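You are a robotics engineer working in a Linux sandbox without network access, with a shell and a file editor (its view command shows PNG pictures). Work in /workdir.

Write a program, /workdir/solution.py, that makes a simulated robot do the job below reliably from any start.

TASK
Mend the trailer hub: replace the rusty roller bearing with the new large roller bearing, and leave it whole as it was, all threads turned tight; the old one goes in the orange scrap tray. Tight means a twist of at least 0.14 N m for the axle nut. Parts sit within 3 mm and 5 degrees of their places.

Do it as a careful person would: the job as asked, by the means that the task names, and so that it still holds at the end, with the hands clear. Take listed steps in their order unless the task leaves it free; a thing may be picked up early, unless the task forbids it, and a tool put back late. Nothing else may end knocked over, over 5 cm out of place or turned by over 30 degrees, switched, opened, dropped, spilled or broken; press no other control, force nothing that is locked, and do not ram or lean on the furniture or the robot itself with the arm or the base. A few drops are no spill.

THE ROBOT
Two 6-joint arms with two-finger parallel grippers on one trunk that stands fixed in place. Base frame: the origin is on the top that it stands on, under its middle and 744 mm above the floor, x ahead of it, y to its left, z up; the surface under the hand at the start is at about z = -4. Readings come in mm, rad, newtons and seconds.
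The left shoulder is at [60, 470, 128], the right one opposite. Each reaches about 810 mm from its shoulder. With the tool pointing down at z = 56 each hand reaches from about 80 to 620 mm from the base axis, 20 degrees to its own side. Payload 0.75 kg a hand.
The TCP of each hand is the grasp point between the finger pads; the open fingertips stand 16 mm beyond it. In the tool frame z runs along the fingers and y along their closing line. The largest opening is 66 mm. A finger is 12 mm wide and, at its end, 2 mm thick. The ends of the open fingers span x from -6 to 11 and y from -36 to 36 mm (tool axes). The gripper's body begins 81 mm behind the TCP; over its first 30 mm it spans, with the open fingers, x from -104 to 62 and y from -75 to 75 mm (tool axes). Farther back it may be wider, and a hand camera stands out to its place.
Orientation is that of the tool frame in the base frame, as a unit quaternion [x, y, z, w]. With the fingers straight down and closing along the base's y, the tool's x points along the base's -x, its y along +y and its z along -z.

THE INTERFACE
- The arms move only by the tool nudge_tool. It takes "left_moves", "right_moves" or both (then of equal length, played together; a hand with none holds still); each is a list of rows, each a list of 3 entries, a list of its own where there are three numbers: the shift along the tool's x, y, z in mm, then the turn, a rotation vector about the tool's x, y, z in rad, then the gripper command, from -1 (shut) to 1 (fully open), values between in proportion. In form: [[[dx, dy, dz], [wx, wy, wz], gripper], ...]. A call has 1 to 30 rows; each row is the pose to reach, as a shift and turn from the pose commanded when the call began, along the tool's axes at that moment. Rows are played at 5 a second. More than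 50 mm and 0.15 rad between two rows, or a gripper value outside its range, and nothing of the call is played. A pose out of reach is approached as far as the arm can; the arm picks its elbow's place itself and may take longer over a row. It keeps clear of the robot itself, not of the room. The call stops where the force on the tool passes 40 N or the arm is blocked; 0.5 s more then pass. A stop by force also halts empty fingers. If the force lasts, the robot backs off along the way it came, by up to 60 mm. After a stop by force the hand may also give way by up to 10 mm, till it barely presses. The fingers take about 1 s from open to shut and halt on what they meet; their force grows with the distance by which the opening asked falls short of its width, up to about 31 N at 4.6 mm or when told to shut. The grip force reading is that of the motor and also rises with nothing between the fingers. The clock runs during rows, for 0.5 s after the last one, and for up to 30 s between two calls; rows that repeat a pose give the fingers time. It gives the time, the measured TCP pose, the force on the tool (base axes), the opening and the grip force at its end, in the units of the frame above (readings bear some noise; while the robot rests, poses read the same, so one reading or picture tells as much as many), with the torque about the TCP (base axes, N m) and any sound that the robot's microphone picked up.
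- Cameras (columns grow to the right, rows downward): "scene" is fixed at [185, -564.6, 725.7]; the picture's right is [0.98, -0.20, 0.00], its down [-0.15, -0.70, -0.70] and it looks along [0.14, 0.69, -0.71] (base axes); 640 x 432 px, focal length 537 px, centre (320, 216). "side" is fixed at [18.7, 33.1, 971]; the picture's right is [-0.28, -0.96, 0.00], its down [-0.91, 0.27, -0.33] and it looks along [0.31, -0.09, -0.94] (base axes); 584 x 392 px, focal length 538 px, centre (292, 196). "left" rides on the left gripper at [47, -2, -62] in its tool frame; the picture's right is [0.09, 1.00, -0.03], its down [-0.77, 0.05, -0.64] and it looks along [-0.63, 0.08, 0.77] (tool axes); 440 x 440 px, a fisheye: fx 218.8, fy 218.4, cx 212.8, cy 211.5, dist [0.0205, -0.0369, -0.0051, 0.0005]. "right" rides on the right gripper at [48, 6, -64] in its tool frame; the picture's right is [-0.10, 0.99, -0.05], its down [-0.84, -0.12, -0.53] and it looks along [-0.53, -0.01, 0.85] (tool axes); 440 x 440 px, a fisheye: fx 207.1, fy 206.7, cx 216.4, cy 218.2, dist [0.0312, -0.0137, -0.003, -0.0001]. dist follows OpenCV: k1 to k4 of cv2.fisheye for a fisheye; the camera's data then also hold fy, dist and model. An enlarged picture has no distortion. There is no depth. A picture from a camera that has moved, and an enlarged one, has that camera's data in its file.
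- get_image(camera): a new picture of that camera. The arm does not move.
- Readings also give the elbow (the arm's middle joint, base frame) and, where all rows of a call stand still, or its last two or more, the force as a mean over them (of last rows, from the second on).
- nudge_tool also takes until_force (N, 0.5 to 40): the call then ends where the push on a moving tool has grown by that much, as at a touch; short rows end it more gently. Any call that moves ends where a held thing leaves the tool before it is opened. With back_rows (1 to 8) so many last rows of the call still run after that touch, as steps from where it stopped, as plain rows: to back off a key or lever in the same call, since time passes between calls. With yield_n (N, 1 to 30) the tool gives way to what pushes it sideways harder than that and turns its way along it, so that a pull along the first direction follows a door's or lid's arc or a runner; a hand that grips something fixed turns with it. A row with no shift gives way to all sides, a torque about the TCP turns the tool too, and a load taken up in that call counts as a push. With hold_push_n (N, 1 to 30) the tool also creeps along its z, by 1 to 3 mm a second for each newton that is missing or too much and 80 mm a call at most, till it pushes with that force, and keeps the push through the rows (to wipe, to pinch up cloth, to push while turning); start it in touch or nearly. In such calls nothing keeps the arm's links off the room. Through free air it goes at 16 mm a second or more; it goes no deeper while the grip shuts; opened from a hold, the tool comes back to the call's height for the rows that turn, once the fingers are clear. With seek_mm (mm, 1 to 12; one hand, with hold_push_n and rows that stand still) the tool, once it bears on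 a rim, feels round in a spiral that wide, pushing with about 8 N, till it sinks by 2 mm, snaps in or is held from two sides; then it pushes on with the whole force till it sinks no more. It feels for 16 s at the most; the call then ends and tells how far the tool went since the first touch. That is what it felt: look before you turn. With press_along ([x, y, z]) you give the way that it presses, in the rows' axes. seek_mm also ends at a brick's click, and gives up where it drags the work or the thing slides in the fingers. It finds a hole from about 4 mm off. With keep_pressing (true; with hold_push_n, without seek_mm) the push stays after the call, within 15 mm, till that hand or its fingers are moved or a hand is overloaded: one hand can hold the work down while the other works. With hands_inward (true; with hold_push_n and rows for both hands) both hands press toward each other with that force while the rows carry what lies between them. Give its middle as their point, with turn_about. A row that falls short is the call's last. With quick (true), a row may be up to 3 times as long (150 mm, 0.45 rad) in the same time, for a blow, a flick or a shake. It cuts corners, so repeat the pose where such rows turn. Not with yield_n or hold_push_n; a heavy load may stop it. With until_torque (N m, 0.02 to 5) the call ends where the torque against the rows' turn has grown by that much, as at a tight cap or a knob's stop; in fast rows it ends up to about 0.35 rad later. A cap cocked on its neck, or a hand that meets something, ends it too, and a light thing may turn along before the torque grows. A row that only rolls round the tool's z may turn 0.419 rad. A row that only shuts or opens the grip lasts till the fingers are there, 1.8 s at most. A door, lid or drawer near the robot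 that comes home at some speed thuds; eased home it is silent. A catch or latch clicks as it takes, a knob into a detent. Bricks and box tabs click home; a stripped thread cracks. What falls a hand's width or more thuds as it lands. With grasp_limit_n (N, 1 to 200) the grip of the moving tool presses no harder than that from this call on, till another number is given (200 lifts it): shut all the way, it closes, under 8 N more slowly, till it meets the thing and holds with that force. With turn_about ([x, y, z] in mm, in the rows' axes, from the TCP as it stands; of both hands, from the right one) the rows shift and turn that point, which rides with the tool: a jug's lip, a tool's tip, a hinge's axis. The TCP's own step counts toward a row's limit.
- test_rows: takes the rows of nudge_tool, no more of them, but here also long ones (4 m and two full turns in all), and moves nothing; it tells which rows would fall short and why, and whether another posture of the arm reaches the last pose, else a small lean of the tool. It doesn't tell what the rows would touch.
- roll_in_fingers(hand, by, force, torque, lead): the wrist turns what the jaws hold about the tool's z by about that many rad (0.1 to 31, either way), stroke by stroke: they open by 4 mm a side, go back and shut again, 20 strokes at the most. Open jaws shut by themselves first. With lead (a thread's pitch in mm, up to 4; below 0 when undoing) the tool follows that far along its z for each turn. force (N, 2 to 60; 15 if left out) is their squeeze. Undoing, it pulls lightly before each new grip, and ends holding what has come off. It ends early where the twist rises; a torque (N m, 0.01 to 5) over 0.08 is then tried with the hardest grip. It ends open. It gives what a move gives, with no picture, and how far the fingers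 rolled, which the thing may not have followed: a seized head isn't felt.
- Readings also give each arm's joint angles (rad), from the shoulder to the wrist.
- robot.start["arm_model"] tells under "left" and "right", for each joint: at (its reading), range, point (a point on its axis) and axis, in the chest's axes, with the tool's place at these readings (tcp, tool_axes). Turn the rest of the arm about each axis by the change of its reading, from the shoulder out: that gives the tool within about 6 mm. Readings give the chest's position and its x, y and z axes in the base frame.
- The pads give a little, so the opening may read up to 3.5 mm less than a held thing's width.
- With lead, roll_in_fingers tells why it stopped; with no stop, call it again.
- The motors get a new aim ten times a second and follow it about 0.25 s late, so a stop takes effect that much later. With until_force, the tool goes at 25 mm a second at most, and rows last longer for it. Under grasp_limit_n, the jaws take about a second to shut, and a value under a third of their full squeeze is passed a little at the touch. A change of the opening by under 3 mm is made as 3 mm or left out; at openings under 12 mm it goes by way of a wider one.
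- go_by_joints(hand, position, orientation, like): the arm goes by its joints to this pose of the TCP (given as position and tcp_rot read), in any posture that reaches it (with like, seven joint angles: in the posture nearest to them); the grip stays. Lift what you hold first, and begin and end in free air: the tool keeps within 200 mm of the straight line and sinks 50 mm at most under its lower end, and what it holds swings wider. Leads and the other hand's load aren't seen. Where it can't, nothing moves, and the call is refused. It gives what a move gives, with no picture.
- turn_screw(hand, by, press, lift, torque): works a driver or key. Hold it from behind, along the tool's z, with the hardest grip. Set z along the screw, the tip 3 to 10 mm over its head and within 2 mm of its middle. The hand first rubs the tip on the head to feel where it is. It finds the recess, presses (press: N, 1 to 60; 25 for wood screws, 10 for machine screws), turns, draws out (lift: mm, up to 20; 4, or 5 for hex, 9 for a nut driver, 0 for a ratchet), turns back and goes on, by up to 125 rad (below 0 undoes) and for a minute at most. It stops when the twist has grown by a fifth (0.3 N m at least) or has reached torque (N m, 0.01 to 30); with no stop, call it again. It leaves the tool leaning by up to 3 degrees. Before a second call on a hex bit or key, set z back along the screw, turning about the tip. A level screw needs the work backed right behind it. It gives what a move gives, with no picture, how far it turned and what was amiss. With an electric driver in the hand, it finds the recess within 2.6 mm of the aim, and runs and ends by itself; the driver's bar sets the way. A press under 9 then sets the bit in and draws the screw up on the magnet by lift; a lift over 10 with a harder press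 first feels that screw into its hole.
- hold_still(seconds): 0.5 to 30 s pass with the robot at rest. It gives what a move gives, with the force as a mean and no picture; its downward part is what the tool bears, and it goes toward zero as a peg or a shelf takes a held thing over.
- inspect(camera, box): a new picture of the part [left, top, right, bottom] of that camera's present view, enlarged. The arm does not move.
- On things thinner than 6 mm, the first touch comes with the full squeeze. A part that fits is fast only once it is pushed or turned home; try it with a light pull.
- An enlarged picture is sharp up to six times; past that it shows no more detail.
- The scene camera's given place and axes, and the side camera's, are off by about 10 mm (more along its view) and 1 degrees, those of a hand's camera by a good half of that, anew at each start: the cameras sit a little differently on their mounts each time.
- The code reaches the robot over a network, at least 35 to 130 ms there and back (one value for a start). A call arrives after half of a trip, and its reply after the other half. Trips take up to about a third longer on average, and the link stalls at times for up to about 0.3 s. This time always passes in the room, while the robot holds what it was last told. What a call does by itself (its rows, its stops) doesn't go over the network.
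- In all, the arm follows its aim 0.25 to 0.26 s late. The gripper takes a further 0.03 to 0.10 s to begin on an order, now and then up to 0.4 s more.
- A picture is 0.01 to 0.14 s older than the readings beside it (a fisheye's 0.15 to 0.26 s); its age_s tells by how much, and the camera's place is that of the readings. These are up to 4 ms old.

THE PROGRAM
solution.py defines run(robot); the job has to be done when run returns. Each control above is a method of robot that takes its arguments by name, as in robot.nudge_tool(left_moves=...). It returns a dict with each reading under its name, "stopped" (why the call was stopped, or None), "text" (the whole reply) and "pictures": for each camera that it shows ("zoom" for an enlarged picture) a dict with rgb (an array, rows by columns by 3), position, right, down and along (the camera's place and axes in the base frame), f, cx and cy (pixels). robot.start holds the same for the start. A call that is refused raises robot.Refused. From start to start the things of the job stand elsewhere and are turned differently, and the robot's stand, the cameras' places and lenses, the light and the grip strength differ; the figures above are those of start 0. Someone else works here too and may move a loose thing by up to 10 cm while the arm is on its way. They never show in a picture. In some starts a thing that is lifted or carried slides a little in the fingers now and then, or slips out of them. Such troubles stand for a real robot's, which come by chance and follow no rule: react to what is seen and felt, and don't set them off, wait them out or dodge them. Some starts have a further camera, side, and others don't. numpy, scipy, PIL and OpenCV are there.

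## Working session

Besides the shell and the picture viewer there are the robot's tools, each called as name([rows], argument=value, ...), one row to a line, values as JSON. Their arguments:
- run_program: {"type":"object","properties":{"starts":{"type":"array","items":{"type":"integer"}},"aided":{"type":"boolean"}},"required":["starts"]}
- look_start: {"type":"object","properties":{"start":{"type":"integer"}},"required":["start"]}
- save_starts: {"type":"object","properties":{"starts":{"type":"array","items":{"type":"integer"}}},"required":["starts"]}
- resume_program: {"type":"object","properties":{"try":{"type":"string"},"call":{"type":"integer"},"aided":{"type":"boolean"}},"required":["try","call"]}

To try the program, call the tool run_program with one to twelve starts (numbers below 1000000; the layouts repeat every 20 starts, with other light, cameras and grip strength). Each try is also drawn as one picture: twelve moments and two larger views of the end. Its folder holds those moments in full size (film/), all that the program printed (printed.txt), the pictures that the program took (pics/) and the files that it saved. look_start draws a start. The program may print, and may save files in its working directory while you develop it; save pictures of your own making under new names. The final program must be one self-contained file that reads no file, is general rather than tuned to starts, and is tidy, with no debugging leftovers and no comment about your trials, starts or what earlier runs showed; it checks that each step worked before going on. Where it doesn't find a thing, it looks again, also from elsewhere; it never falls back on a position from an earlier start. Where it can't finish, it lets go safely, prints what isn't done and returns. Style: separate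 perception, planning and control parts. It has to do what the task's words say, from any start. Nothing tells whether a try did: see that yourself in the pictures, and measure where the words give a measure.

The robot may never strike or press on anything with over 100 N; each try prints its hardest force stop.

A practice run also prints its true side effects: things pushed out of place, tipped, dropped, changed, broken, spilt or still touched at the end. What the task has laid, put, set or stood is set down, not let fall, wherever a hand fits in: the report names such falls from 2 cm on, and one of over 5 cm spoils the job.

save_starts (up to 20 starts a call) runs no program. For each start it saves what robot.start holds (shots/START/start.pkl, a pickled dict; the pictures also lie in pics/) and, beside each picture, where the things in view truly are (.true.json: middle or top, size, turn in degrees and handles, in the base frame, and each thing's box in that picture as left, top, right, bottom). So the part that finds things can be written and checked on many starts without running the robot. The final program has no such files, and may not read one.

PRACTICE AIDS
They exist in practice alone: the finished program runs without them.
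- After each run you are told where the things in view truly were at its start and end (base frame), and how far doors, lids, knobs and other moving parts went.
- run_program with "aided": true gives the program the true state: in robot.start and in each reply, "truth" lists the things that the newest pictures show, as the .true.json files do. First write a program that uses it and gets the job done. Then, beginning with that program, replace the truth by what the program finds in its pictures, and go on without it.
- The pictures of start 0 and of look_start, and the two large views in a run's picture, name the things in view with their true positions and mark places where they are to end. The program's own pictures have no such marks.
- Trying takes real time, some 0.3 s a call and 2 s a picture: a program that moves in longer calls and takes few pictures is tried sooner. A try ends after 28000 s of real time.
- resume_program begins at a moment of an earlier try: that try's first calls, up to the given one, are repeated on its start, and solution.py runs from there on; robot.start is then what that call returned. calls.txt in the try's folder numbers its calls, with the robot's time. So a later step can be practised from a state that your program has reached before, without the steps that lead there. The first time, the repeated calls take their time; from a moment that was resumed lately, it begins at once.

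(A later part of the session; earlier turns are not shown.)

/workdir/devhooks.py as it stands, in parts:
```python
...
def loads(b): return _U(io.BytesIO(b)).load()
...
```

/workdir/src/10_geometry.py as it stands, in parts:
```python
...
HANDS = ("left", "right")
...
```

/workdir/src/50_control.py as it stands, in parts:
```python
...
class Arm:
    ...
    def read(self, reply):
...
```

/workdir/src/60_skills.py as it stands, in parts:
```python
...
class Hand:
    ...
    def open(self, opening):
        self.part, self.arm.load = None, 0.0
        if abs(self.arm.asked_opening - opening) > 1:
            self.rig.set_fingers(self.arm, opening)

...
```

```bash
cd /workdir && cat src/60_skills.py
```

```text
# =============================================================================
# Control: what a hand does with the parts
# =============================================================================


class Hand:
    """Looks at, takes, carries and sets down parts with one arm."""

    def __init__(self, rig, arm, bench):
        self.rig, self.arm, self.bench = rig, arm, bench
        self.part = None   # what it holds
        self.grasp = None  # that part's pose in the tool's frame
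        self.width = 0.0   # what the fingers read when they took it

    # ----- moving -----

    def move(self, goal, pace=30.0, free=True, **stops):
        """Go straight to a pose. Tells whether one of the given stops ended the move."""
        stopped = self.rig.glide({self.arm: goal}, pace, free, **stops)
        self.check_hold(stopped)
        if stopped and not stops:
            raise Failure(f"the {self.arm.hand} hand was stopped: {stopped}")
        return bool(stopped)

    def lower(self, goal):
        """Go down to a pose in short stages, so as not to press hard on anything that is in the way."""
        for z in np.arange(goal.p[2], max(self.arm.pose.p[2] - 4, goal.p[2] + 1), 16.0)[::-1]:
            self.move(goal.at_height(z), 6.0, free=False)
            print('     lag', round(self.arm.pose.p[2] - z, 1), self.part and self.part.name)  #DBG
            if self.arm.pose.p[2] > z + 9:
                self.move(self.arm.pose.shifted(10 * UP), 6.0)
                raise Failure(f"something is under the {self.arm.hand} hand")

    def bear(self, force):
        """Pull (or, below zero, press) with this force. Gives how far the hand rose."""
        before = self.arm.pose.p[2]
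        self.check_hold(self.rig.bear(self.arm, force))
        return self.arm.pose.p[2] - before

    def check_hold(self, stopped):
        """Keep track of the held part, and notice when it has left the fingers."""
        part = self.part
        if part is None:
            return
        if stopped:
            self.rig.call("hold_still", seconds=1.0)
        self.bench.put(part, self.bench.bodies[part].at(self.arm.pose @ self.grasp))
        if self.arm.opening < self.width - 8:
            self.open(opening_for(part, self.bench.scale))
            self.bench.note_fall(part)
            raise Failure(f"the {part.name} slipped out of the fingers")

    def travel(self, goal):
        for pose in plan_way(self.arm, self.bench, self.part, goal):
            self.move(pose, 20.0 if self.part else 30.0)
            if not self.arm.aim_known:
                self.rig.restate_aim(self.arm)
                self.move(pose)
            if np.linalg.norm(self.arm.pose.apply(PAD) - pose.apply(PAD)) > 25:
                self.arm.forget_aim()
                raise Failure(f"the {self.arm.hand} hand did not get where it was sent")

    def rest(self):
        if level_distance(self.arm.pose.p, rest_pose(self.arm).p) > 30:
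            self.travel(rest_pose(self.arm))

    # ----- looking -----

    def glance(self, part, reach):
        """Check from where the hand is that the part lies about where it should."""
        self.confirm(part, [self.rig.look(self.arm, self.bench.bodies[part].hull(reach + 6))], reach)

    def confirm(self, part, views, reach):
        """Find a part in the views, along the spindle or around its place, and what rides topmost on it."""
        bench = self.bench
        body, topmost = bench.bodies[part], bench.load(part)[-1]
        if bench.on_spindle(part):
            ground = bench.spindle.pose.at_height(body.ground[2]).p
            shifts, doubt = lattice([1, 1, max(reach, 8)], 2.0), [0.7, 0.7, 2, 1.5, 1.5, 15]
        else:
            ground, shifts, doubt = body.ground, lattice([reach, reach, 0], 2.0), [2, 2, 1, 1, 1, 15]
        settled = body.settled(ground)
        askew = angle_between(settled.pose.axis, body.pose.axis) > 0.1 or level_distance(ground, body.middle) > 3
        sighting = locate(views, [settled] + [body] * int(askew), shifts, 2.0, doubt, bench.others(part, ground))
        if not sighting.sure:
            bench.lost.add(part)
            raise Failure(f"the {part.name} is not where it was")
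        bench.put(part, sighting.body)
        if topmost is not part:
            self.confirm(topmost, views, 6)
            if topmost not in bench.riders:
                raise Failure(f"the {topmost.name} has shifted on the hub")

    def views_around(self, points, yaws=(-1.0, 0.0, 1.0), least_height=25.0):
        """Pictures of the points from several sides."""
        middle = points.mean(0)
        views = []
        self.open(FULL_OPENING)
        for yaw in sorted(yaws, key=lambda yaw: -yaw * self.arm.yaw(self.arm.pose)):
            self.travel(clear_vantage(self.arm, self.bench, middle, yaw, least_height))
            views.append(self.rig.look(self.arm, points))
        return views

    def examine(self, part):
        """Measure from several sides how a part sits on the spindle. Tells whether it is on its seat."""
        self.confirm(part, self.views_around(self.bench.bodies[part].hull(18)), 14)
        return abs(self.bench.rise(part)) < 2.0 and self.bench.bodies[part].pose.tilt < np.radians(4)

    def check_grasp(self, slide=6):
        """See how the held part sits in the fingers."""
        body = self.bench.bodies[self.part]
        view = self.rig.look(self.arm, body.hull(10))
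        axes, pivot = view.tool.R, view.tool.apply(PAD - [0, 0, 6])
        trials = [body.turned(axes[:, 1] * angle, pivot) for angle in (0, -0.12, 0.12, -0.25, 0.25)]
        riders = [self.bench.bodies[rider] for rider in self.bench.load(self.part)[1:]]
        sighting = locate([view], trials, lattice([6, 0, slide], 2.0) @ axes.T, 2.0, [2, 0.7, 1.5, 1, 3, 2], riders, axes)
        print('     grasp change', (view.tool.inverse() @ sighting.body.pose).p - self.grasp.p, np.degrees(axes.T @ turn_of(sighting.body.pose.R @ body.pose.R.T)))  #DBG
        if sighting.sure:
            self.grasp = view.tool.inverse() @ sighting.body.pose
        self.check_hold(None)

    # ----- taking and setting down -----

    def open(self, opening):
        self.part, self.arm.load = None, 0.0
        if abs(self.arm.asked_opening - opening) > 1:
            self.rig.set_fingers(self.arm, opening)

    def shut_on(self, part, **options):
        self.rig.set_fingers(self.arm, 0.0, **options)
        if abs(self.arm.opening - part.width * self.bench.scale) > 4:
            self.open(opening_for(part, self.bench.scale))
            self.bench.lost.add(part)
            raise Failure(f"the fingers missed the {part.name}")
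        grasp = self.arm.pose.inverse() @ self.bench.bodies[part].pose
        self.part, self.width = part, self.arm.opening
        self.grasp = grasp.shifted([0, -grasp.apply(UP * part.grip)[1], 0])

    def take(self, part, grip=None):
        """Grip a part, looking twice on the way down."""
        grip = grip or plan_grip(self.arm, self.bench, part)
        if grip is None:
            raise Failure(f"the {self.arm.hand} hand cannot get at the {part.name}")
        self.open(FULL_OPENING)
        for gap, reach in ((40, 16), (10, 6)):
            self.travel(grip.shifted(UP * (self.bench.top(part) + gap - grip.apply(PAD)[2])))
            before = self.bench.bodies[part]
            self.glance(part, reach)
            after = self.bench.bodies[part]
            spin = min(grip_headings(part, after, grip.heading) - grip.heading, key=abs)
            grip = grip.turned(spin * UP, before.middle).shifted(after.middle - before.middle)
        self.open(opening_for(part, self.bench.scale))
        self.lower(grip)
        self.rig.trim(self.arm, grip.apply(PAD))
        self.shut_on(part)

    @property
    def stance(self):
        """The level ground on which the held part would rest, in the tool's frame."""
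        return self.grasp @ self.bench.bodies[self.part].settled(np.zeros(3)).pose.inverse()

    def lift(self):
        """Lift the held part; from the spindle, till it is clear of the spindle's top."""
        ground = self.bench.bodies[self.part].ground + CARRY_HEIGHT * UP
        if self.bench.on_spindle(self.part):
            ground = self.bench.spindle.pose.at_height(self.bench.spindle_top + LIFT_MARGIN).p
        self.arm.load = self.part.weight
        self.move(holding_upright(self.stance, ground, self.arm.pose.heading), 6.0)

    def let_go(self, still_pressing=0.0):
        part = self.part
        self.arm.load = 0.0
        self.bear(-still_pressing)
        self.open(opening_for(part, self.bench.scale))
        self.move(self.arm.pose.at_height(self.bench.top(part) + FINGERTIP + 15), 10.0)
        self.open(FULL_OPENING)

    def touch_down(self, goal):
        """Lower the held part to where it should rest, and a little farther if it doesn't yet."""
        self.lower(goal.shifted(5 * UP))
        for sink in (1.0, 3.0, 5.0):
            self.move(goal.shifted(-sink * UP), 3.0, free=False)
            if self.arm.pose.apply(PAD)[2] < goal.apply(PAD)[2] + 1.0 or self.arm.force[2] > 8:
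                break

    def set_down(self, ground):
        """Set the held part on this point, and see that it stays there."""
        part = self.part
        heading = plan_release(self.arm, self.bench, part, self.stance, ground)
        self.travel(holding_upright(self.stance, ground + CARRY_HEIGHT * UP, heading))
        self.check_grasp()
        self.touch_down(holding_upright(self.stance, ground, heading))
        self.let_go()
        self.bench.put(part, self.bench.bodies[part].settled(ground))
        self.glance(part, 8)

    def turn_up(self, part):
        """Give a fallen part a quarter turn toward its foot: take it leaning one way, leave it leaning the other.

        From a place with no room for that, it is only moved to a better one.
        """
        grip = plan_grip(self.arm, self.bench, part, (SWING, -SWING), 12.0)
        self.take(part, grip)
        self.lift()
        lean = -grip.lean if grip else self.arm.pose.lean
        goal = plan_leaning_release(self.arm, self.bench, part, self.grasp, lean)
        self.travel(goal.shifted(CARRY_HEIGHT * UP))
        self.touch_down(goal)
        if grip and self.bench.bodies[part].on_its_side and part is not CAP:
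            self.tip_onward()
        self.let_go()
        self.bench.note_fall(part)

    def tip_onward(self):
        """A bearing won't stay on its side: let it swivel in a light grip, and draw it over the rim of its foot."""
        body, tool = self.bench.bodies[self.part], self.arm.pose
        across = unit(np.cross(body.pose.axis, UP))
        rim = body.pose.p + body.radius * np.cross(body.pose.axis, across)
        self.rig.set_fingers(self.arm, 0.0, grasp_limit_n=4)
        try:
            for angle in (0.4, 0.8, 1.2):
                tipped = body.turned(angle * across, rim)
                self.move(tool.shifted(tipped.pose.p - body.pose.p - 1.5 * UP), 3.0, free=False)
                self.rig.look(self.arm, body.hull(30))  #DBG
            self.grasp = self.arm.pose.inverse() @ tipped.pose
        finally:
            self.rig.set_fingers(self.arm, self.arm.asked_opening, grasp_limit_n=200)


class Fitter(Hand):
    """A hand that also takes parts off the spindle and puts them on."""

    TIGHT = 0.33  # the twist that the nut is given

    # ----- the parts that slide on -----

    def on_axis(self, z, yaw=None):
        """The pose that holds the part on the spindle's axis with its foot at this height."""
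        if yaw is None:
            return holding_on_spindle(self.arm, self.bench, self.part, self.grasp, z)
        foot = self.bench.spindle.pose.at_height(z).p
        return holding_upright(self.grasp, foot, self.arm.bearing_to(foot) + yaw)

    def centre(self, z, yaw=None):
        """Lower the held part along the axis till its foot is at this height."""
        self.lower(self.on_axis(z, yaw))
        up = UP * self.part.shape.height * self.bench.scale / 2
        self.rig.trim(self.arm, self.bench.spindle.pose.at_height(z).p + up, self.grasp.apply(up), height=3.0)
        self.check_hold(None)

    def bring_over(self, yaw=None):
        z = self.bench.spindle_top + LIFT_MARGIN
        self.travel(self.on_axis(z, yaw))
        self.check_grasp()
        self.centre(z - 5, yaw)

    def slide_on(self):
        """Lower the held part along the spindle onto its seat."""
        part, bench = self.part, self.bench
        seat = bench.seated(part).pose.p[2]
        self.bring_over()
        for z in np.arange(seat + 8, bench.spindle_top - 6, 15.0)[::-1]:
            self.centre(z)
        self.move(self.on_axis(seat - 2), 3.0, free=False)
        self.arm.load = 0.0
        self.bear(-6.0)
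        self.let_go()

    # ----- the nut -----

    def upright_at(self, z, yaw):
        """The upright tool with its fingertips round the axis at this height."""
        point = self.bench.spindle.pose.at_height(z).p
        return tool_at(point, self.arm.bearing_to(point) + yaw)

    def stroke(self, yaw, z, most_torque):
        """Turn the held part to this yaw. Gives the angle turned and whether the torque ended it."""
        before = self.arm.yaw(self.arm.pose)
        stopped = self.move(self.upright_at(z, yaw), free=False, until_torque=most_torque)
        return self.arm.yaw(self.arm.pose) - before, stopped

    def grip_nut(self, way):
        """Grip the nut by its flats, with the wrist wound back for a stroke this way."""
        bench = self.bench

        def grip(gap):
            body = bench.bodies[NUT]
            start = -way * (STROKE - 0.4)
            yaw = start + wrapped(body.pose.heading - self.arm.bearing_to(body.middle) - start, NUT.shape.PERIOD)
            return self.upright_at(body.place(UP * NUT.grip)[2] + gap, yaw)

        self.open(opening_for(NUT, bench.scale) + 8)
        if not self.arm.aim_known or level_distance(self.arm.pose.apply(PAD), bench.spindle.pose.p) > 5:
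            self.travel(grip(25.0))
        self.move(grip(1.0), 6.0)
        self.glance(NUT, 4)
        self.move(grip(0.0), 3.0)
        self.rig.trim(self.arm, grip(0.0).apply(PAD), within=0.8, height=1.2)
        self.shut_on(NUT)

    def turn_nut(self, way, most_torque):
        """One stroke on the nut; counter-clockwise (1) undoes it. Tells whether the torque ended it."""
        self.grip_nut(way)
        body, lead = self.bench.bodies[NUT], PITCH * self.bench.scale / (2 * np.pi)
        rise = lead * (way * STROKE - self.arm.yaw(self.arm.pose))
        angle, stopped = self.stroke(way * STROKE, body.place(UP * NUT.grip)[2] + rise, most_torque)
        self.bench.put(NUT, body.turned(angle * UP).shifted(angle * lead * UP))
        self.grasp = self.arm.pose.inverse() @ self.bench.bodies[NUT].pose
        return stopped

    def undo_nut(self):
        """Unscrew the nut; ends with the nut in the fingers."""
        self.examine(NUT)
        for _ in range(16):
            near_the_end = self.bench.rise(NUT) > (THREAD_LENGTH - 3) * self.bench.scale
            self.turn_nut(1, 0.25 if near_the_end else 0.8)
            if near_the_end:
                if self.comes_off(15.0):
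                    return
                self.bear(0.0)
        raise Failure("the nut does not come off")

    def comes_off(self, force):
        """Pull at the held part for as long as it follows. Tells whether it came."""
        free = self.arm.pose.p[2] + 4
        while self.bear(force) > 0.6:
            if self.arm.pose.p[2] > free:
                return True
        return False

    def start_nut(self):
        """Set the held nut on the thread and turn it till the thread has it."""
        start = self.bench.seated(NUT, THREAD_LENGTH * self.bench.scale).pose.p[2]
        self.bring_over(STROKE)
        self.move(self.on_axis(start - 2, STROKE), 3.0, free=False)
        self.stroke(-STROKE, self.arm.pose.apply(PAD)[2] - 2.5, 0.2)
        self.let_go()

    def tighten_nut(self):
        """Run the nut down and give it its twist. Tells whether it came tight."""
        self.examine(NUT)
        tight = any(self.turn_nut(-1, 0.2) and self.twist() for _ in range(14))
        self.let_go()
        return tight

    def twist(self):
        """Twist the gripped nut clockwise by the wrist's spring. Tells whether it withstood that."""
        arm = self.arm
        for _ in range(6):
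            before, aim = arm.q[5], arm.aim.copy()
            aim[5] = before - SIDE[arm.hand] * self.TIGHT / STIFFNESS[5]
            self.check_hold(self.rig.play({arm: [aim, aim]}))
            if abs(arm.q[5] - before) < 0.006 and abs(arm.torque[2]) > 0.7 * self.TIGHT:
                return True
        return False

    # ----- the cap -----

    def draw_steadily(self):
        """Pull till the held cap is heard to unclip, then keep drawing it. Tells whether the hand rose."""
        for force in (10.0, 16.0, 22.0, 28.0):
            if "pop" not in self.rig.clip_sounds and self.comes_off(force):
                return True
        for _ in range(15):
            if self.comes_off(17.0):
                return True
            self.rig.call("hold_still", seconds=10.0)
        return False

    def pull_cap(self):
        """Pull the cap off; where it holds fast, work it loose by turning. Ends holding it."""
        for attempt in range(6):
            self.rig.clip_sounds.clear()
            self.take(CAP)
            if attempt:
                self.stroke(STROKE, self.arm.pose.apply(PAD)[2] + 2, 0.5)
            while self.draw_steadily():
                rise = self.bench.rise(CAP)
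                self.check_grasp(10)
                if self.bench.rise(CAP) > 12:
                    return
                if self.bench.rise(CAP) < rise - 2:
                    break
            self.let_go()
        raise Failure("the cap does not come off")

    def press_cap(self):
        """Set the held cap on the hub and push it, harder and harder, till it is heard to snap in."""
        seat = self.bench.seated(CAP).pose.p[2]
        self.rig.clip_sounds.clear()
        self.bring_over()
        self.centre(seat + 20)
        self.centre(seat + 7)
        self.move(self.on_axis(seat - 1), 3.0, free=False)
        if abs(self.arm.pose.lean) > 0.12:  # a leaning hand would slide off
            self.let_go()
            self.take(CAP)
        for force in (15.0, 24.0, 30.0, 35.0, 40.0):
            if not self.cap_snapped:
                self.bear(-force)
                self.rig.call("hold_still", seconds=1.5)
        self.let_go(5.0)

    @property
    def cap_snapped(self):
        return self.rig.clip_sounds[-1:] == ["snap"]
```

```bash
cd /workdir && cat src/70_job.py; cat exp_full.py; cat devhooks.py; cat sum.sh; cat ed.py
```

```text
# =============================================================================
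# The job
# =============================================================================

STACK = (NEW, HUB, SMALL, WASHER, NUT, CAP)
MOST_TRIES = 7  # of any one step
SEARCH_PLACES = [np.array([x, y, 0.0]) for x in (220, 390) for y in (-270, -90, 90, 270)]


def find_hub(rig, survey):
    """Find the hub by its red cap and measure it from close by. Gives the nearer arm and the bodies."""
    level = CAP.seat + 12
    for cap in peaks(paint_on_level(survey, "red", level, 40), level, 3):
        arm, other = sorted(rig.arms.values(), key=lambda one: level_distance(one.chain.shoulder, cap))
        rig.glide({other: rest_pose(other)})
        bodies = assembled_hub(cap - (level + 4) * UP, 1.0, 0.0)
        for reach, yaws in ((20, (-0.9, 0.9)), (5, (1.5, 0.5, -0.5, -1.5))):
            spindle, views = bodies[0], []
            for yaw in yaws:
                rig.glide({arm: vantage(arm, spindle.pose.p, 155 + reach, yaw, 40)})
                views.append(rig.look(arm, np.vstack([body.hull(reach + 5) for body in bodies[1:]])))
            rig.zoom_gains = white_balance(views)
            for view in views:
                view.gains = rig.zoom_gains if view.dist is None else view.gains
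            bodies = measure_hub(views, spindle, reach)
            if bodies is None:
                break
        else:
            return arm, bodies
    raise Failure("the hub is not to be seen")


class Job:
    """Decides from what lies where which step comes next, and has the hands do it."""

    def __init__(self, robot):
        self.rig = Rig(robot)
        calibration = calibrate(self.rig)
        survey = [shot.view for shot in calibration.shots]
        arm, bodies = find_hub(self.rig, survey)
        self.bench = Bench(arm, *bodies, survey, calibration.room_points())
        self.fitter = Fitter(self.rig, arm, self.bench)
        self.helper = Hand(self.rig, next(one for one in self.rig.arms.values() if one is not arm), self.bench)
        self.fitted = set()   # parts that were seen to be on their seats
        self.misfits = set()  # parts that were seen not to be, and have to come off again
        self.tray_checked = False

    def use(self, hand):
        """Get the other hand out of the way."""
        (self.helper if hand is self.fitter else self.fitter).rest()
        return hand

    def nearest_hand(self, point):
        return min((self.fitter, self.helper), key=lambda hand: level_distance(hand.arm.chain.shoulder, point))

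    def hand_for(self, point):
        """The fitter if it reaches the point easily, else the nearer hand."""
        arm = self.fitter.arm
        easy = arm.reaches(tool_at(point + 60 * UP, arm.bearing_to(point)))
        return self.fitter if easy else self.nearest_hand(point)

    def next_step(self):
        bench = self.bench
        if self.fitter.part or self.helper.part:
            return self.free_hand, self.fitter.part or self.helper.part
        if bench.lost:
            return self.find, min(bench.lost, key=lambda part: part.seat)
        due = next((part for part in STACK if part not in self.fitted), None)
        staying = {*self.fitted, *bench.riders, due} - self.misfits
        in_the_way = [part for part in bench.bodies
                      if (bench.on_spindle(part) or bench.on_hub(part)) and part not in staying]
        if in_the_way:
            return self.take_off, max(in_the_way, key=bench.top)
        if not bench.in_tray(RUSTY):
            return self.scrap, RUSTY
        if due:
            return self.turn_up if bench.bodies[due].fallen else self.put_on, due
        return None if self.tray_checked else (self.check_tray, RUSTY)

    def finish(self):
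        """Do step after step; after a mishap, free the hands and go on from how things lie."""
        tries = collections.Counter()
        for step, part in iter(self.next_step, None):
            tries[step, part] += 1
            if tries[step, part] > MOST_TRIES:
                return
            checkpoint(self, f'{step.__name__} {part.name}')  #DBG
            try:
                step(part)
            except Failure as mishap:
                print(f"Mishap: {mishap}.")

    def free_hand(self, part):
        """Put down what a hand still holds."""
        hand = self.fitter if self.fitter.part is part else self.helper
        if not self.bench.on_spindle(part) or self.bench.rise(part) > (14 if part is NUT else 6):
            hand.lift()
            self.park(hand)
        else:
            hand.let_go()

    def views_of(self, points, height):
        hand = self.use(self.hand_for(points.mean(0)))
        return hand.views_around(points, (-0.6, 0.6), height)

    def guesses(self, part):
        """Where a lost part may be: where it was, on the spindle, close by, or anywhere on the bench."""
        bench, body = self.bench, self.bench.bodies[part]
        yield body
        if level_distance(body.middle, bench.spindle.pose.p) < 50:
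            for z in np.arange(bench.seated(part).pose.p[2] + 10, bench.spindle_top + 10, 22):
                yield body.settled(bench.spindle.pose.at_height(z).p)
        for place in sorted([body.middle, *SEARCH_PLACES], key=lambda place: level_distance(place, body.middle)):
            trial = body.settled(np.r_[place[:2], bench.table])
            views = self.views_of(trial.ground + ring(130, 0), 155)
            shifts = lattice([130, 130, 0], 4.0)
            open_places = in_work_area(bench, self.rig.arms.values(), trial.middle + shifts)
            for other in set(bench.bodies) - bench.lost:
                open_places &= level_distance(trial.middle + shifts, bench.bodies[other].middle) > 15
            yield from best_trials(views, [trial], shifts[open_places], 2.0, [], 3)

    def look_for(self, part, guess):
        """The likeliest way that the part lies close to the guess."""
        views = self.views_of(guess.hull(25), max(35, self.bench.table + 90 - guess.middle[2]))
        others = self.bench.others(part, guess.middle)
        return likeliest([locate(views, trials, lattice([15, 15, 12], 3.0), 3.0, [3, 3, 3, 5, 5, 15], others)
                          for trials in ways_to_lie(part, guess)], 0.05)

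    def find(self, part):
        """Look closely at guess after guess, and once more where something shows only dimly."""
        for guess in self.guesses(part):
            sighting = self.look_for(part, guess)
            if sighting.sure and sighting.support < 0.7:
                sighting = self.look_for(part, sighting.body)
            if sighting.sure and sighting.support > 0.5 and sighting.body.heights()[0] > self.bench.table - 6:
                return self.bench.put(part, sighting.body)
        raise Failure(f"the {part.name} is not to be found")

    def turn_up(self, part):
        self.use(self.hand_for(self.bench.bodies[part].middle)).turn_up(part)

    def park(self, hand, to_pass_on=False):
        foot = plan_parking(self.bench, hand.part, list(self.rig.arms.values()), to_pass_on)
        try:
            hand.set_down(foot)
        except Failure:
            self.bench.busy[level_distance(CELLS, foot) < 40] = True
            raise

    def fetch(self, hand, part):
        """Have the hand lift the part; where it cannot reach, the other hand passes it on."""
        if self.hand_for(self.bench.bodies[part].ground) is not hand and not plan_grip(hand.arm, self.bench, part, [0]):
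            giver = self.use(self.helper if hand is self.fitter else self.fitter)
            giver.take(part)
            giver.lift()
            self.park(giver, to_pass_on=True)
        self.use(hand).take(part)
        hand.lift()

    def take_off(self, part):
        hand = self.use(self.fitter)
        self.misfits.discard(part)
        if part is RUSTY:
            return self.scrap(part)
        if part is CAP and self.bench.on_spindle(part):
            hand.pull_cap()
        elif part is NUT and self.bench.on_spindle(part):
            hand.undo_nut()
        else:
            hand.take(part)
        hand.lift()
        self.park(hand)

    def look_at_tray(self):
        bench = self.bench
        for height, yaw in ((150, 0.0), (150, 0.8), (190, -0.8), (190, 0.0)):
            hand = self.use(self.hand_for(bench.tray.pose.p))
            hand.open(FULL_OPENING)
            hand.travel(vantage(hand.arm, bench.tray.pose.p, height, yaw, 0))
            tray = find_tray(self.rig.look(hand.arm), bench.table)
            if tray is not None:
                bench.tray = tray
                print('   tray', tray.pose.p, tray.size, np.degrees(tray.pose.heading))  #DBG
                return
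        raise Failure("the scrap tray is not to be seen")

    def scrap(self, part):
        self.look_at_tray()
        tray = self.bench.tray
        hand = self.hand_for(tray.pose.p)
        self.fetch(hand, part)
        hand.set_down(tray.pose.p)
        self.look_at_tray()

    def check_tray(self, part):
        """See at the end that the scrapped part is still in the tray."""
        self.look_at_tray()
        self.hand_for(self.bench.tray.pose.p).glance(part, 16)
        self.tray_checked = True

    def put_on(self, part):
        hand, bench = self.use(self.fitter), self.bench
        if not bench.on_spindle(part):
            self.fetch(hand, part)
            {NUT: hand.start_nut, CAP: hand.press_cap}.get(part, hand.slide_on)()
        loose = (part is NUT and not hand.tighten_nut()) or (part is CAP and not hand.cap_snapped)
        if not hand.examine(part) or loose:
            self.misfits.add(part)
            raise Failure(f"the {part.name} is not home on its seat")
        self.fitted.update(bench.load(part))

    def leave(self):
        """Put down whatever is held and take the hands away."""
        for hand in (self.fitter, self.helper):
            with contextlib.suppress(Failure):
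                if hand.part:
                    self.free_hand(hand.part)
            with contextlib.suppress(Failure):
                if hand.part:
                    hand.let_go()
                hand.rest()

    def not_done(self):
        undone = [f"the {part.name} is not fitted" for part in STACK if part not in self.fitted]
        return undone + ["the rusty bearing is not in the tray"] * (not self.bench.in_tray(RUSTY))


def run(robot):
    try:
        job = Job(robot)
    except Failure as mishap:
        print(f"Nothing is done: {mishap}.")
        return
    job.finish()
    job.leave()
    undone = job.not_done()
    print(f"Not done: {'; '.join(undone)}." if undone else "The hub is mended.")
def experiment(robot,job):
    job=job or Job(robot)
    job.finish();print('GAVE UP '+str(job.not_done()) if job.not_done() else 'DONE')
    checkpoint(job,'end');job.leave()
# ---- development only ----
import pickle, base64, zlib, io, traceback, sys, time
np.set_printoptions(precision=1,suppress=True,linewidth=220)
DEV={'n':0,'views':[],'fits':[],'robot':None,'verbose':True,'truth':{}}
class _P(pickle.Pickler):
    def persistent_id(s,o):
        if o is DEV['robot'] and o is not None: return 'robot'
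        if isinstance(o,type) and globals().get(o.__name__) is o and o.__module__==Pose.__module__: return 'class:'+o.__name__
        if isinstance(o,(Part,Shape)):
            for k in 'CAP NUT WASHER SMALL HUB RUSTY NEW'.split():
                if o is globals()[k]: return 'class:'+k
                if o is globals()[k].shape: return 'shape:'+k
            if o is SPINDLE: return 'class:SPINDLE'
class _U(pickle.Unpickler):
    def persistent_load(s,p): return DEV['robot'] if p=='robot' else globals()[p[6:]].shape if p[0]=='s' else globals()[p[6:]]
def dumps(o):
    b=io.BytesIO();_P(b).dump(o);return b.getvalue()
def loads(b): return _U(io.BytesIO(b)).load()
def dump(name,o): open(name,'wb').write(dumps(o))
def resumed(robot):
    DEV['robot']=robot
    if globals().get('STATE'):
        DEV['n']=STATE_N
        return loads(zlib.decompress(base64.b64decode(STATE)))
def checkpoint(o,tag=''):
    dump(f"state_{DEV['n']}.pkl",o);print('CHECKPOINT',DEV['n'],tag)
_call=Rig.call
def _dev_call(s,name,**kw):
    r=_call(s,name,**kw);DEV['n']+=1;DEV['last']=r
    DEV.setdefault('log',[]).append((DEV['n'],name,kw,{k:v for k,v in r.items() if k!='pictures'},{h:(a.aim.copy(),a.q.copy()) for h,a in s.arms.items()}))
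    if name=='hold_still' and r.get('heard'): print(f"  [{DEV['n']}] hold heard",r['heard'])
    if 'left_position' in r and name!='hold_still':
        for h,a in s.arms.items():
            if h+'_moves' in kw or kw.get('hand')==h:
                P=a.pose;extra={k:v for k,v in r.items() if not k.startswith(('left_','right_','chest')) and 'joints allow' not in k and not k.startswith('stopped in') and k not in('text','t','pictures','truth','stops so far') and v is not None}
                if extra.get('stopped'): extra['stopped']=extra['stopped'].split('): ',1)[-1].split(';')[0][:70]
                if (DEV['verbose'] and not DEV.get('trim')) or extra: print(f"  [{DEV['n']}] {r['t']:.0f} {h[0]} {name[:2]}{len(kw.get(h+'_moves',[]))} tip={P.apply(PAD)} ax={np.degrees(P.axis[:2])} y={a.yaw(P):.2f} F={np.round(a.force).astype(int)} Tz={a.torque[2]} w={a.opening}",extra or '')
    return r
Rig.call=_dev_call
TRUE_NAMES={'dust cap':CAP,'axle nut':NUT,'axle washer':WASHER,'small roller bearing':SMALL,'trailer hub':HUB,'rusty roller bearing':RUSTY,'large roller bearing':NEW}
_look=Rig.look
def _dev_look(s,arm,*a,**k):
    v=_look(s,arm,*a,**k);v.n=DEV['n'];v.truth=DEV['last'].get('truth');v.name=arm.hand;v.k=len(DEV['views']);DEV['views'].append(v)
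    if DEV['verbose']: truth(v)
    return v
Rig.look=_dev_look
def truth(v):
    out=[]
    for t in v.truth or []:
        if any(k in t['name'] for k in('fuse','leaflet')) or 'centre' not in t: continue
        line=f"{t['name'].replace(' roller bearing','').split()[-1]} {t.get('centre')[:2]} z{t.get('foot_top_z')} y{t.get('yaw')} t{t.get('tilt')}".replace('.0','').replace(', ',',')
        if DEV['truth'].get(t['name'])!=line: out.append(line)
        DEV['truth'][t['name']]=line
    if out: print('   TRUTH',' | '.join(out))
def shape_name(shape): return next((p.name for p in TRUE_NAMES.values() if p.shape is shape),'spindle')
def told(b): return f"{shape_name(b.shape)} c={b.middle[:2]} z={b.heights()[0]:.1f} h={np.degrees(b.pose.heading):.0f} t={np.degrees(b.pose.tilt):.1f}"
_locate=locate
def locate(views,bodies,*a,**k):
    t=time.time();r=_locate(views,bodies,*a,**k);DEV['fits'].append(([getattr(v,'k',0) for v in views],[r.body],r.support))
    print(f"   SEE#{len(DEV['fits'])-1} {told(r.body)} d={r.body.middle-bodies[0].middle} sup={r.support:.2f} paint={r.paint:.2f} {'' if r.sure else 'UNSURE'} {time.time()-t:.1f}s");return r
_calibrate=calibrate
def calibrate(rig):
    v=DEV['verbose'];DEV['verbose']=0;c=_calibrate(rig);DEV['verbose']=v;print('calibrated',len(c.pairs));return c
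_trim=Rig.trim
def _dev_trim(s,arm,place,point=PAD,*a,**k):
    n=DEV['n'];DEV['trim']=1;r=_trim(s,arm,place,point,*a,**k);DEV['trim']=0
    if DEV['verbose'] and DEV['n']>n: print(f"     trim {DEV['n']-n} miss",arm.pose.apply(point)-place)
    return r
Rig.trim=_dev_trim
_run=globals().get('run')
def run(robot):
    try: experiment(robot,resumed(robot))
    except Exception: traceback.print_exc(file=sys.stdout)
    dump('views.pkl',DEV['views']);dump('log.pkl',DEV.get('log'));dump('fits.pkl',DEV['fits'])
    print('.'*10+'\n'*3200)
P=${1:-$(ls runs | tail -1 | cut -c1-3)}; for R in $(ls -d runs/$P*); do echo "== $R"; grep -E '^(CHECKPOINT|Mishap|DONE|GAVE|Traceback|[A-Za-z]*Error|Not|The hub)|thud|crack' $R/printed.txt | sed -E 's/CHECKPOINT //; s/take_off/-/; s/put_on/+/; s/(dust|axle) //; s/ bearing//; s/Mishap: (the )?/!/; s/ is not where it was./ gone/; s/ out of the fingers.//; s/stopped in row.*hand\): //; s/^  (\[[0-9]+\]).*(thud|crack).*/\1\2/' | cut -c1-90 | tr '\n' ';' ; echo; done
def sub(p,*pairs):
    p='/workdir/src/'+p;s=open(p).read()
    for a,b in zip(pairs[::2],pairs[1::2]):
        if isinstance(a,tuple):
            i=s.index(a[0]);j=s.index(a[1],i+1) if a[1] else len(s);s=s[:i]+b+s[j:]
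        else:
            assert s.count(a)==1,(s.count(a),a);s=s.replace(a,b)
    open(p,'w').write(s)
```

```bash
cd /workdir && ls runs | tail -20 && grep -n -E "out of reach|did not get|fell short" runs/05*/printed.txt runs/06*/printed.txt | cut -c1-260 | head -40
```

```text
057_start64
057_start65
057_start66
057_start67
057_start68
057_start69
058_start20
059_start80
059_start81
059_start84
059_start85
059_start86
059_start87
060_start81
061_start80
061_start82
061_start83
061_start85
061_start86
061_start89
runs/056_start20/printed.txt:221:  [380] 592 l nu6 tip=[156.8 404.6  84.2] ax=[0.  0.2] y=-0.78 F=[ 3 -2  2] Tz=-0.02 w=66.0 {'left hand out of reach, approached as far as the arm can': "row 6 (row 6: the arm would meet the robot's body; short by 6.0 mm and 0.
runs/056_start20/printed.txt:222:  [383] 595 l nu11 tip=[137.6 384.7  84.2] ax=[ 0.2 -0.4] y=0.14 F=[ 3 -2  0] Tz=-0.02 w=66.0 {'left hand out of reach, approached as far as the arm can': "row 7 (row 7: the arm would meet the robot's body; short by 5.0 mm and 
runs/056_start20/printed.txt:258:  [446] 710 l nu2 tip=[389.8  -4.9 108. ] ax=[ 1.  -0.5] y=0.74 F=[-2  4  0] Tz=-0.02 w=66.0 {'left hand out of reach, approached as far as the arm can': 'row 2 (row 2: the arm is stretched; short by 8.0 mm and 0.0 rad)'}
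runs/056_start20/printed.txt:259:  [449] 712 l nu12 tip=[375.  -12.8 119. ] ax=[ 1.1 -1.1] y=0.70 F=[ 1 -1 -2] Tz=0.01 w=66.0 {'left hand out of reach, approached as far as the arm can': 'row 2 (row 2: the arm is stretched; short by 13.0 mm and 0.035 rad)'}
runs/056_start20/printed.txt:261:  [452] 715 l nu15 tip=[374.5 -12.2 118.9] ax=[ 1.  -0.9] y=0.70 F=[ 1 -2 -2] Tz=-0.03 w=66.0 {'left hand out of reach, approached as far as the arm can': 'row 1 (row 1: the arm is stretched; short by 27.0 mm and 0.035 rad)'}
runs/056_start20/printed.txt:262:  [453] 715 l nu30 tip=[365.7 -18.8 121.2] ax=[ 1.6 -1.1] y=0.67 F=[ 1 -2 -2] Tz=-0.02 w=66.0 {'left hand out of reach, approached as far as the arm can': 'row 1 (row 1: the arm is stretched; short by 13.0 mm and 0.052 rad)'}
runs/056_start20/printed.txt:269:  [463] 740 l nu8 tip=[371.6   5.1 142.7] ax=[-1.2 -0.3] y=0.83 F=[-3  2  0] Tz=0.0 w=66.0 {'left hand out of reach, approached as far as the arm can': 'row 4 (row 4: the arm is stretched; short by 33.0 mm and 0.052 rad)'}
runs/056_start20/printed.txt:271:  [466] 742 l nu20 tip=[372.1   4.6 142.1] ax=[-1.1 -0.4] y=0.83 F=[ 0 -1  0] Tz=-0.02 w=66.0 {'left hand out of reach, approached as far as the arm can': 'row 1 (row 1: the arm is stretched; short by 46.0 mm and 0.087 rad)'}
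runs/056_start20/printed.txt:272:  [469] 744 l nu30 tip=[385.2  12.6 149.3] ax=[-0.8 -1.2] y=0.89 F=[0 0 1] Tz=-0.02 w=66.0 {'left hand out of reach, approached as far as the arm can': 'row 1 (row 1: the arm is stretched; short by 9.0 mm and 0.052 rad)'}
runs/056_start20/printed.txt:277:  [472] 755 l nu24 tip=[357.5  45.1 126.8] ax=[-2.9  4. ] y=0.88 F=[ 7 -6  4] Tz=-0.02 w=66.0 {'stopped': 'the arm was blocked (hand on the other arm)', 'left hand out of reach, approached as far as the arm can': 'row 4 (row 4:
runs/056_start20/printed.txt:290:  [486] 781 l nu13 tip=[136.3 472.1 115.3] ax=[ 2.2 -0.1] y=-0.52 F=[3 0 3] Tz=0.0 w=66.0 {'left hand out of reach, approached as far as the arm can': "row 2 (row 2: the arm would meet the robot's body; short by 20.0 mm and 0.0
runs/056_start20/printed.txt:294:  [493] 788 l nu17 tip=[136.5 472.2 114.3] ax=[ 2.3 -0. ] y=-0.52 F=[3 1 2] Tz=-0.01 w=66.0 {'left hand out of reach, approached as far as the arm can': "row 1 (row 1: the arm would meet the robot's body; short by 37.0 mm and 0
runs/056_start20/printed.txt:297:  [500] 796 l nu18 tip=[135.9 473.7 114.1] ax=[ 2.4 -0. ] y=-0.54 F=[2 0 4] Tz=0.02 w=66.0 {'left hand out of reach, approached as far as the arm can': "row 1 (row 1: the arm would meet the robot's body; short by 42.0 mm and 0.
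runs/056_start20/printed.txt:302:  [508] 810 l nu30 tip=[136.  473.6 114.1] ax=[ 2.4 -0. ] y=-0.54 F=[ 3 -2  2] Tz=0.0 w=66.0 {'left hand out of reach, approached as far as the arm can': "row 1 (row 1: the arm would meet the robot's body; short by 42.0 mm and 
runs/056_start20/printed.txt:303:  [509] 811 l nu23 tip=[136.  473.6 114.1] ax=[ 2.4 -0. ] y=-0.54 F=[ 3 -1  3] Tz=0.01 w=66.0 {'left hand out of reach, approached as far as the arm can': "row 1 (row 1: the arm would meet the robot's body; short by 4.0 mm and 
runs/059_start80/printed.txt:532:  [647] 1179 l nu15 tip=[449.2  66.9 128.6] ax=[-1.   1.3] y=0.13 F=[0 0 0] Tz=-0.02 w=66.0 {'left hand out of reach, approached as far as the arm can': 'row 11 (row 11: the arm is stretched; short by 24.0 mm and 0.14 rad)'}
runs/059_start80/printed.txt:533:Mishap: the left hand was stopped: a row fell short.
runs/061_start86/printed.txt:820:Mishap: the left hand did not get where it was sent.
```

```bash
cd /workdir && sed -n 515,540p runs/059_start80/printed.txt | cut -c1-200; echo; sed -n 806,826p runs/061_start86/printed.txt | cut -c1-200
```

```text
   SEE#117 new bearing c=[292.8  -8.7] z=-3.8 h=11 t=87.9 d=[12.8 -6.7  3. ] sup=0.27 paint=0.00 UNSURE 2.3s
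   SEE#118 new bearing c=[295.9   0.3] z=1.7 h=-180 t=178.9 d=[15.9  2.3  8.6] sup=0.10 paint=0.00 UNSURE 0.6s
  [624] 1135 r nu3 tip=[281.2 -26.   93.3] ax=[0.2 0.1] y=0.65 F=[-3 -8 -2] Tz=0.01 w=65.7 
  [627] 1139 r nu11 tip=[242.3  -6.1  81.7] ax=[ 0.1 -0. ] y=-0.64 F=[ 0 -1  1] Tz=0.04 w=65.7 
   SEE#119 new bearing c=[290.9  24.6] z=-23.8 h=-10 t=36.2 d=[14.9 10.6 -5.7] sup=0.21 paint=0.00 UNSURE 1.7s
   SEE#120 new bearing c=[290.9  18.8] z=-18.9 h=12 t=90.0 d=[ 14.9   4.8 -12.4] sup=0.27 paint=0.00 UNSURE 2.1s
   SEE#121 new bearing c=[288.1  31. ] z=-0.4 h=-179 t=176.1 d=[12.1 17.   7.5] sup=0.15 paint=0.00 UNSURE 0.4s
  [630] 1145 r nu1 tip=[243.2   4.6  82.9] ax=[0.  0.1] y=-0.64 F=[-3 -7 -1] Tz=0.02 w=65.7 
  [633] 1149 r nu11 tip=[284.5 -15.9 105.3] ax=[0.1 0.1] y=0.64 F=[ 1  0 -4] Tz=-0.02 w=65.7 
   SEE#122 new bearing c=[292.7  32.8] z=-16.8 h=-6 t=37.2 d=[16.7  6.8  1.5] sup=0.19 paint=0.00 UNSURE 1.3s
   SEE#123 new bearing c=[290.9  19.2] z=-18.6 h=11 t=89.1 d=[ 14.9  -6.8 -12. ] sup=0.28 paint=0.00 UNSURE 1.8s
   SEE#124 new bearing c=[292.   30.7] z=-5.5 h=-180 t=174.5 d=[16.   4.7  3. ] sup=0.24 paint=0.00 UNSURE 0.3s
  [636] 1160 r nu28 tip=[ 250.1 -369.   235.8] ax=[ 0.3 -0. ] y=-0.09 F=[3 3 1] Tz=0.0 w=65.7 
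  [637] 1165 l nu21 tip=[334.7 105.9 148.6] ax=[-0.1  0.1] y=0.66 F=[-4  6 -2] Tz=-0.05 w=66.0 
  [640] 1169 l nu11 tip=[385.1 145.4 148.8] ax=[ 0.2 -0.2] y=-0.66 F=[-4  4 -1] Tz=0.02 w=66.0 
  [643] 1173 l nu12 tip=[469.7  86.   94.3] ax=[0.1 0.3] y=-0.63 F=[-9  8 -2] Tz=-0.06 w=66.0 
  [646] 1176 l nu4 tip=[470.8  85.9 137.6] ax=[0.1 0.3] y=-0.64 F=[-5  3  0] Tz=0.02 w=66.0 
  [647] 1179 l nu15 tip=[449.2  66.9 128.6] ax=[-1.   1.3] y=0.13 F=[0 0 0] Tz=-0.02 w=66.0 {'left hand out of reach, approached as far as the arm can': 'row 11 (row 11: the arm is stretched; short by
Mishap: the left hand was stopped: a row fell short.
CHECKPOINT 647 find new bearing
  [648] 1186 l nu30 tip=[287.3 311.8 216.5] ax=[ 2.3 -1.7] y=0.15 F=[ 4 -2  2] Tz=0.02 w=66.0 
  [649] 1187 l nu6 tip=[244.8 372.7 233.5] ax=[ 2.3 -2. ] y=0.08 F=[ 4 -2  2] Tz=0.01 w=66.0 
  [650] 1188 l go0 tip=[244.6 373.  233.3] ax=[ 2.2 -2.1] y=0.08 F=[1 0 0] Tz=0.01 w=66.0 
  [651] 1189 l nu3 tip=[244.  372.5 230.6] ax=[-0.1 -0. ] y=0.09 F=[-2  2 -3] Tz=0.01 w=66.0 
  [652] 1192 r nu12 tip=[  99.9 -235.1   84.3] ax=[-0.1  0.1] y=-0.68 F=[ 1 -1  3] Tz=0.01 w=65.7 
  [655] 1196 r nu11 tip=[ 141.8 -244.7   83.4] ax=[0.  0.1] y=0.68 F=[-1 -4 -1] Tz=0.0 w=65.7 

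  [899] 1605 r nu21 tip=[ 248.3 -370.9  230.8] ax=[-0.1  0.1] y=-0.08 F=[3 2 2] Tz=-0.02 w=65.9 
  [900] 1612 l nu30 tip=[429.7  69.7 110. ] ax=[0. 0.] y=0.61 F=[-6  7 -3] Tz=0.01 w=63.7 
  [901] 1613 l nu3 tip=[438.4  53.6 103.6] ax=[-0.1  0.2] y=0.63 F=[-7  8 -3] Tz=-0.01 w=63.7 
  [902] 1614 l nu3 tip=[437.8  53.2  85.8] ax=[-0.2  0.3] y=0.64 F=[  9 -10   1] Tz=-0.01 w=63.7 
  [905] 1616 l nu1 tip=[437.2  53.9  98.1] ax=[-0.2  0.1] y=0.64 F=[-6  8 -3] Tz=-0.01 w=63.7 
  [906] 1619 l nu11 tip=[471.4  84.   99.9] ax=[ 0.2 -0.2] y=-0.63 F=[-8  7 -3] Tz=0.02 w=63.7 
  [907] 1620 l nu1 tip=[470.   83.9  86.1] ax=[-0.1  0.2] y=-0.64 F=[10 -9  2] Tz=0.03 w=63.7 
   SEE#146 dust cap c=[483.8  33.8] z=-8.0 h=-1 t=38.2 d=[-6.2 -8.2  7. ] sup=0.19 paint=0.00 UNSURE 3.0s
   SEE#147 dust cap c=[504.8  28.1] z=-3.8 h=-14 t=89.5 d=[ 14.8 -13.9   0. ] sup=0.17 paint=0.03 UNSURE 4.3s
   SEE#148 dust cap c=[503.8  33.2] z=8.2 h=-180 t=179.2 d=[13.8 -8.8 12.2] sup=0.11 paint=0.02 UNSURE 0.5s
  [910] 1626 l nu2 tip=[471.1  71.2  88. ] ax=[ 0.3 -0.2] y=-0.63 F=[-7  8 -2] Tz=-0.05 w=63.7 
  [913] 1628 l nu1 tip=[470.7  71.6  98.6] ax=[ 0.4 -0.3] y=-0.63 F=[-6  7 -1] Tz=-0.01 w=63.7 
  [914] 1631 l nu11 tip=[439.2  41.  121.1] ax=[ 1.3 -1.6] y=0.63 F=[-3  3  0] Tz=0.02 w=63.7 
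  [915] 1632 l nu4 tip=[436.9  43.8  58.9] ax=[-1.9  2. ] y=0.63 F=[ 6 -8  0] Tz=0.02 w=63.7 
Mishap: the left hand did not get where it was sent.
CHECKPOINT 915 find dust cap
  [916] 1634 l nu7 tip=[435.6  43.7 169.7] ax=[ 4.8 -5.3] y=0.63 F=[-6  8 -3] Tz=0.0 w=63.7 
  [917] 1635 l go0 tip=[435.1  43.8 169.3] ax=[ 4.6 -5.3] y=0.63 F=[ 4 -4  2] Tz=0.03 w=63.7 
  [918] 1636 l nu4 tip=[437.7  44.1 135.8] ax=[ 2.5 -2.9] y=0.63 F=[-7  7 -2] Tz=-0.01 w=63.7 
  [919] 1643 l nu30 tip=[105.4 211.5 136.5] ax=[-0.   0.1] y=0.57 F=[ 0 -4  0] Tz=-0.03 w=63.7 
  [920] 1644 l nu4 tip=[ 49.3 240.1 137.2] ax=[0.1 0.8] y=0.68 F=[ 1 -4  0] Tz=0.01 w=63.7 
```

```bash
cd /workdir && cat tools/env.py | head -40; python3 - <<'E'
exec(open('tools/env.py').read())
import pickle
np.set_printoptions(precision=3,suppress=True)
L=loads(open('runs/061_start86/log.pkl','rb').read())
for n,name,kw,r,a in L:
    if 905<=n<=918 and name!='hold_still' and 'left_position' in r:
        print(n,name,a['left'][0],a['left'][1], r['text'][-200:] if n in(914,915) else '')
E
```

```text
import os
os.environ['OMP_NUM_THREADS']=os.environ['OPENBLAS_NUM_THREADS']='1'
import glob,time
for _f in sorted(glob.glob('src/*.py'))+['devhooks.py']: exec(compile(open(_f).read(),_f,'exec'))
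def load(f): return loads(open(f,'rb').read())
def sheet(ims,out='view/a.png',cols=4,labels=None,size=None):
    ims=[np.ascontiguousarray(i).copy() for i in ims]
    if size: ims=[cv2.resize(i,None,fx=size/max(i.shape[:2]),fy=size/max(i.shape[:2]),interpolation=cv2.INTER_AREA) for i in ims]
    h=max(i.shape[0] for i in ims);w=max(i.shape[1] for i in ims);cols=min(cols,len(ims));M=np.zeros((h*-(-len(ims)//cols),w*cols,3),np.uint8)
    for k,i in enumerate(ims):
        if labels is not None:
            cv2.putText(i,str(labels[k]),(3,14),0,0.45,(0,0,0),3);cv2.putText(i,str(labels[k]),(3,14),0,0.45,(255,255,0),1)
        M[k//cols*h:,k%cols*w:][:i.shape[0],:i.shape[1]]=i
    cv2.imwrite(out,M[...,::-1])
def overlay(v,bodies,others=(),col=(0,255,0),im=None):
    im=v.rgb.copy() if im is None else im
    for b in bodies:
        p,n=visible_edges(v,b,list(bodies)+list(others))
        for u in v.project(b.place(p)): cv2.circle(im,tuple(np.round(u*16).astype(int)),12,col,-1,cv2.LINE_AA,4)
    return im
905 nudge_tool [ 0.835  0.823  0.606 -0.003  1.646  0.678] [ 0.834  0.873  0.569 -0.004  1.688  0.678] 
906 nudge_tool [ 0.835  0.882  0.529 -0.003  1.705  0.678] [ 0.761  0.882  0.547 -0.005  1.694 -0.593] 
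907 nudge_tool [ 0.76   0.876  0.533 -0.006  1.698 -0.599] [ 0.764  0.873  0.609 -0.007  1.648 -0.595] 
910 nudge_tool [ 0.766  0.822  0.606 -0.006  1.645 -0.599] [ 0.778  0.948  0.459 -0.007  1.712 -0.593] 
913 nudge_tool [ 0.781  0.948  0.435 -0.004  1.724 -0.592] [ 0.778  0.967  0.386 -0.007  1.766 -0.593] 
914 nudge_tool [ 0.781  0.977  0.342 -0.004  1.784 -0.592] [ 0.847  0.983  0.278 -0.003  1.831  0.672] 3]
right_elbow: [-14.0, -508.9, 422.1]
left joints allow a turn about the tool's z of: [3.665, -2.269]
chest position: [0.2, 0.2, 128.0]
chest axes: [[1.0, 0.0, 0.0], [0.0, 1.0, 0.0], [0.0, 0.0, 1.0]]
915 nudge_tool [ 0.849  0.948  0.323 -0.004  1.802  0.677] [ 0.847  0.995  0.468 -0.003  1.712  0.672] 3]
right_elbow: [-14.0, -508.9, 422.1]
left joints allow a turn about the tool's z of: [3.665, -2.269]
chest position: [0.2, 0.2, 128.0]
chest axes: [[1.0, 0.0, 0.0], [0.0, 1.0, 0.0], [0.0, 0.0, 1.0]]
916 nudge_tool [ 0.847  0.995  0.468 -0.003  1.712  0.672] [ 0.849  0.822  0.424 -0.005  1.754  0.673] 
917 go_by_joints [ 0.847  0.856  0.419 -0.003  1.754  0.672] [ 0.849  0.824  0.422 -0.003  1.758  0.673] 
918 nudge_tool [ 0.849  0.794  0.418 -0.005  1.754  0.673] [ 0.845  0.87   0.449 -0.003  1.741  0.67 ] 
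```

```bash
cd /workdir && python3 - <<'E'
exec(open('tools/env.py').read())
np.set_printoptions(precision=3,suppress=True)
for R in sorted(glob.glob('runs/055*')+glob.glob('runs/057*')+glob.glob('runs/061*')):
    L=loads(open(R+'/log.pkl','rb').read())
    out=[]
    for h in HANDS:
        e=np.array([(n,a[h][0][2],a[h][1][2]) for n,name,kw,r,a in L])
        k=e[:,2].argmin()
        out.append(f"{h} min aim {e[:,1].min():.2f} q {e[k,2]:.2f}@{int(e[k,0])} n<0.4:{(e[:,1]<0.4).sum()}")
    print(R,len(L),' | '.join(out))
E
```

```text
runs/055_start21 622 left min aim 0.91 q 0.92@308 n<0.4:0 | right min aim 0.22 q 0.23@1 n<0.4:3
runs/055_start22 620 left min aim 0.57 q 0.57@2 n<0.4:0 | right min aim 0.78 q 0.81@264 n<0.4:0
runs/055_start23 628 left min aim 0.97 q 0.98@1 n<0.4:0 | right min aim 0.67 q 0.68@478 n<0.4:0
runs/055_start24 697 left min aim 0.73 q 0.74@472 n<0.4:0 | right min aim 0.93 q 0.94@1 n<0.4:0
runs/055_start28 595 left min aim 0.55 q 0.54@2 n<0.4:0 | right min aim 0.80 q 0.81@270 n<0.4:0
runs/055_start29 644 left min aim 0.65 q 0.66@367 n<0.4:0 | right min aim 0.93 q 0.94@2 n<0.4:0
runs/057_start20 963 left min aim 0.99 q 1.00@1 n<0.4:0 | right min aim 0.20 q 0.27@545 n<0.4:51
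runs/057_start61 588 left min aim 0.95 q 0.96@303 n<0.4:0 | right min aim 1.08 q 1.10@288 n<0.4:0
runs/057_start62 696 left min aim 0.67 q 0.68@1 n<0.4:0 | right min aim 0.79 q 0.79@321 n<0.4:0
runs/057_start63 593 left min aim 0.78 q 0.78@1 n<0.4:0 | right min aim 0.62 q 0.65@440 n<0.4:0
runs/057_start64 700 left min aim 0.69 q 0.71@493 n<0.4:0 | right min aim 0.88 q 0.89@1 n<0.4:0
runs/057_start65 645 left min aim 1.21 q 1.21@1 n<0.4:0 | right min aim 0.37 q 0.36@596 n<0.4:1
runs/057_start66 628 left min aim 0.76 q 0.77@337 n<0.4:0 | right min aim 0.46 q 0.47@2 n<0.4:0
runs/057_start67 715 left min aim 0.74 q 0.75@1 n<0.4:0 | right min aim 0.60 q 0.62@304 n<0.4:0
runs/057_start68 673 left min aim 0.90 q 0.91@2 n<0.4:0 | right min aim 0.76 q 0.79@296 n<0.4:0
runs/057_start69 697 left min aim 0.60 q 0.63@355 n<0.4:0 | right min aim 1.00 q 1.00@2 n<0.4:0
runs/061_start80 1005 left min aim 1.11 q 1.12@1 n<0.4:0 | right min aim 0.42 q 0.42@78 n<0.4:0
runs/061_start82 1786 left min aim 0.63 q 0.64@1 n<0.4:0 | right min aim 0.81 q 0.82@270 n<0.4:0
runs/061_start83 980 left min aim 0.60 q 0.61@1 n<0.4:0 | right min aim 0.66 q 0.67@601 n<0.4:0
runs/061_start85 919 left min aim 1.02 q 1.03@1 n<0.4:0 | right min aim 0.44 q 0.47@76 n<0.4:0
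runs/061_start86 2697 left min aim 0.28 q 0.27@2088 n<0.4:51 | right min aim 0.26 q 0.22@2610 n<0.4:7
runs/061_start89 972 left min aim 0.60 q 0.62@415 n<0.4:0 | right min aim 0.98 q 0.99@1 n<0.4:0
```

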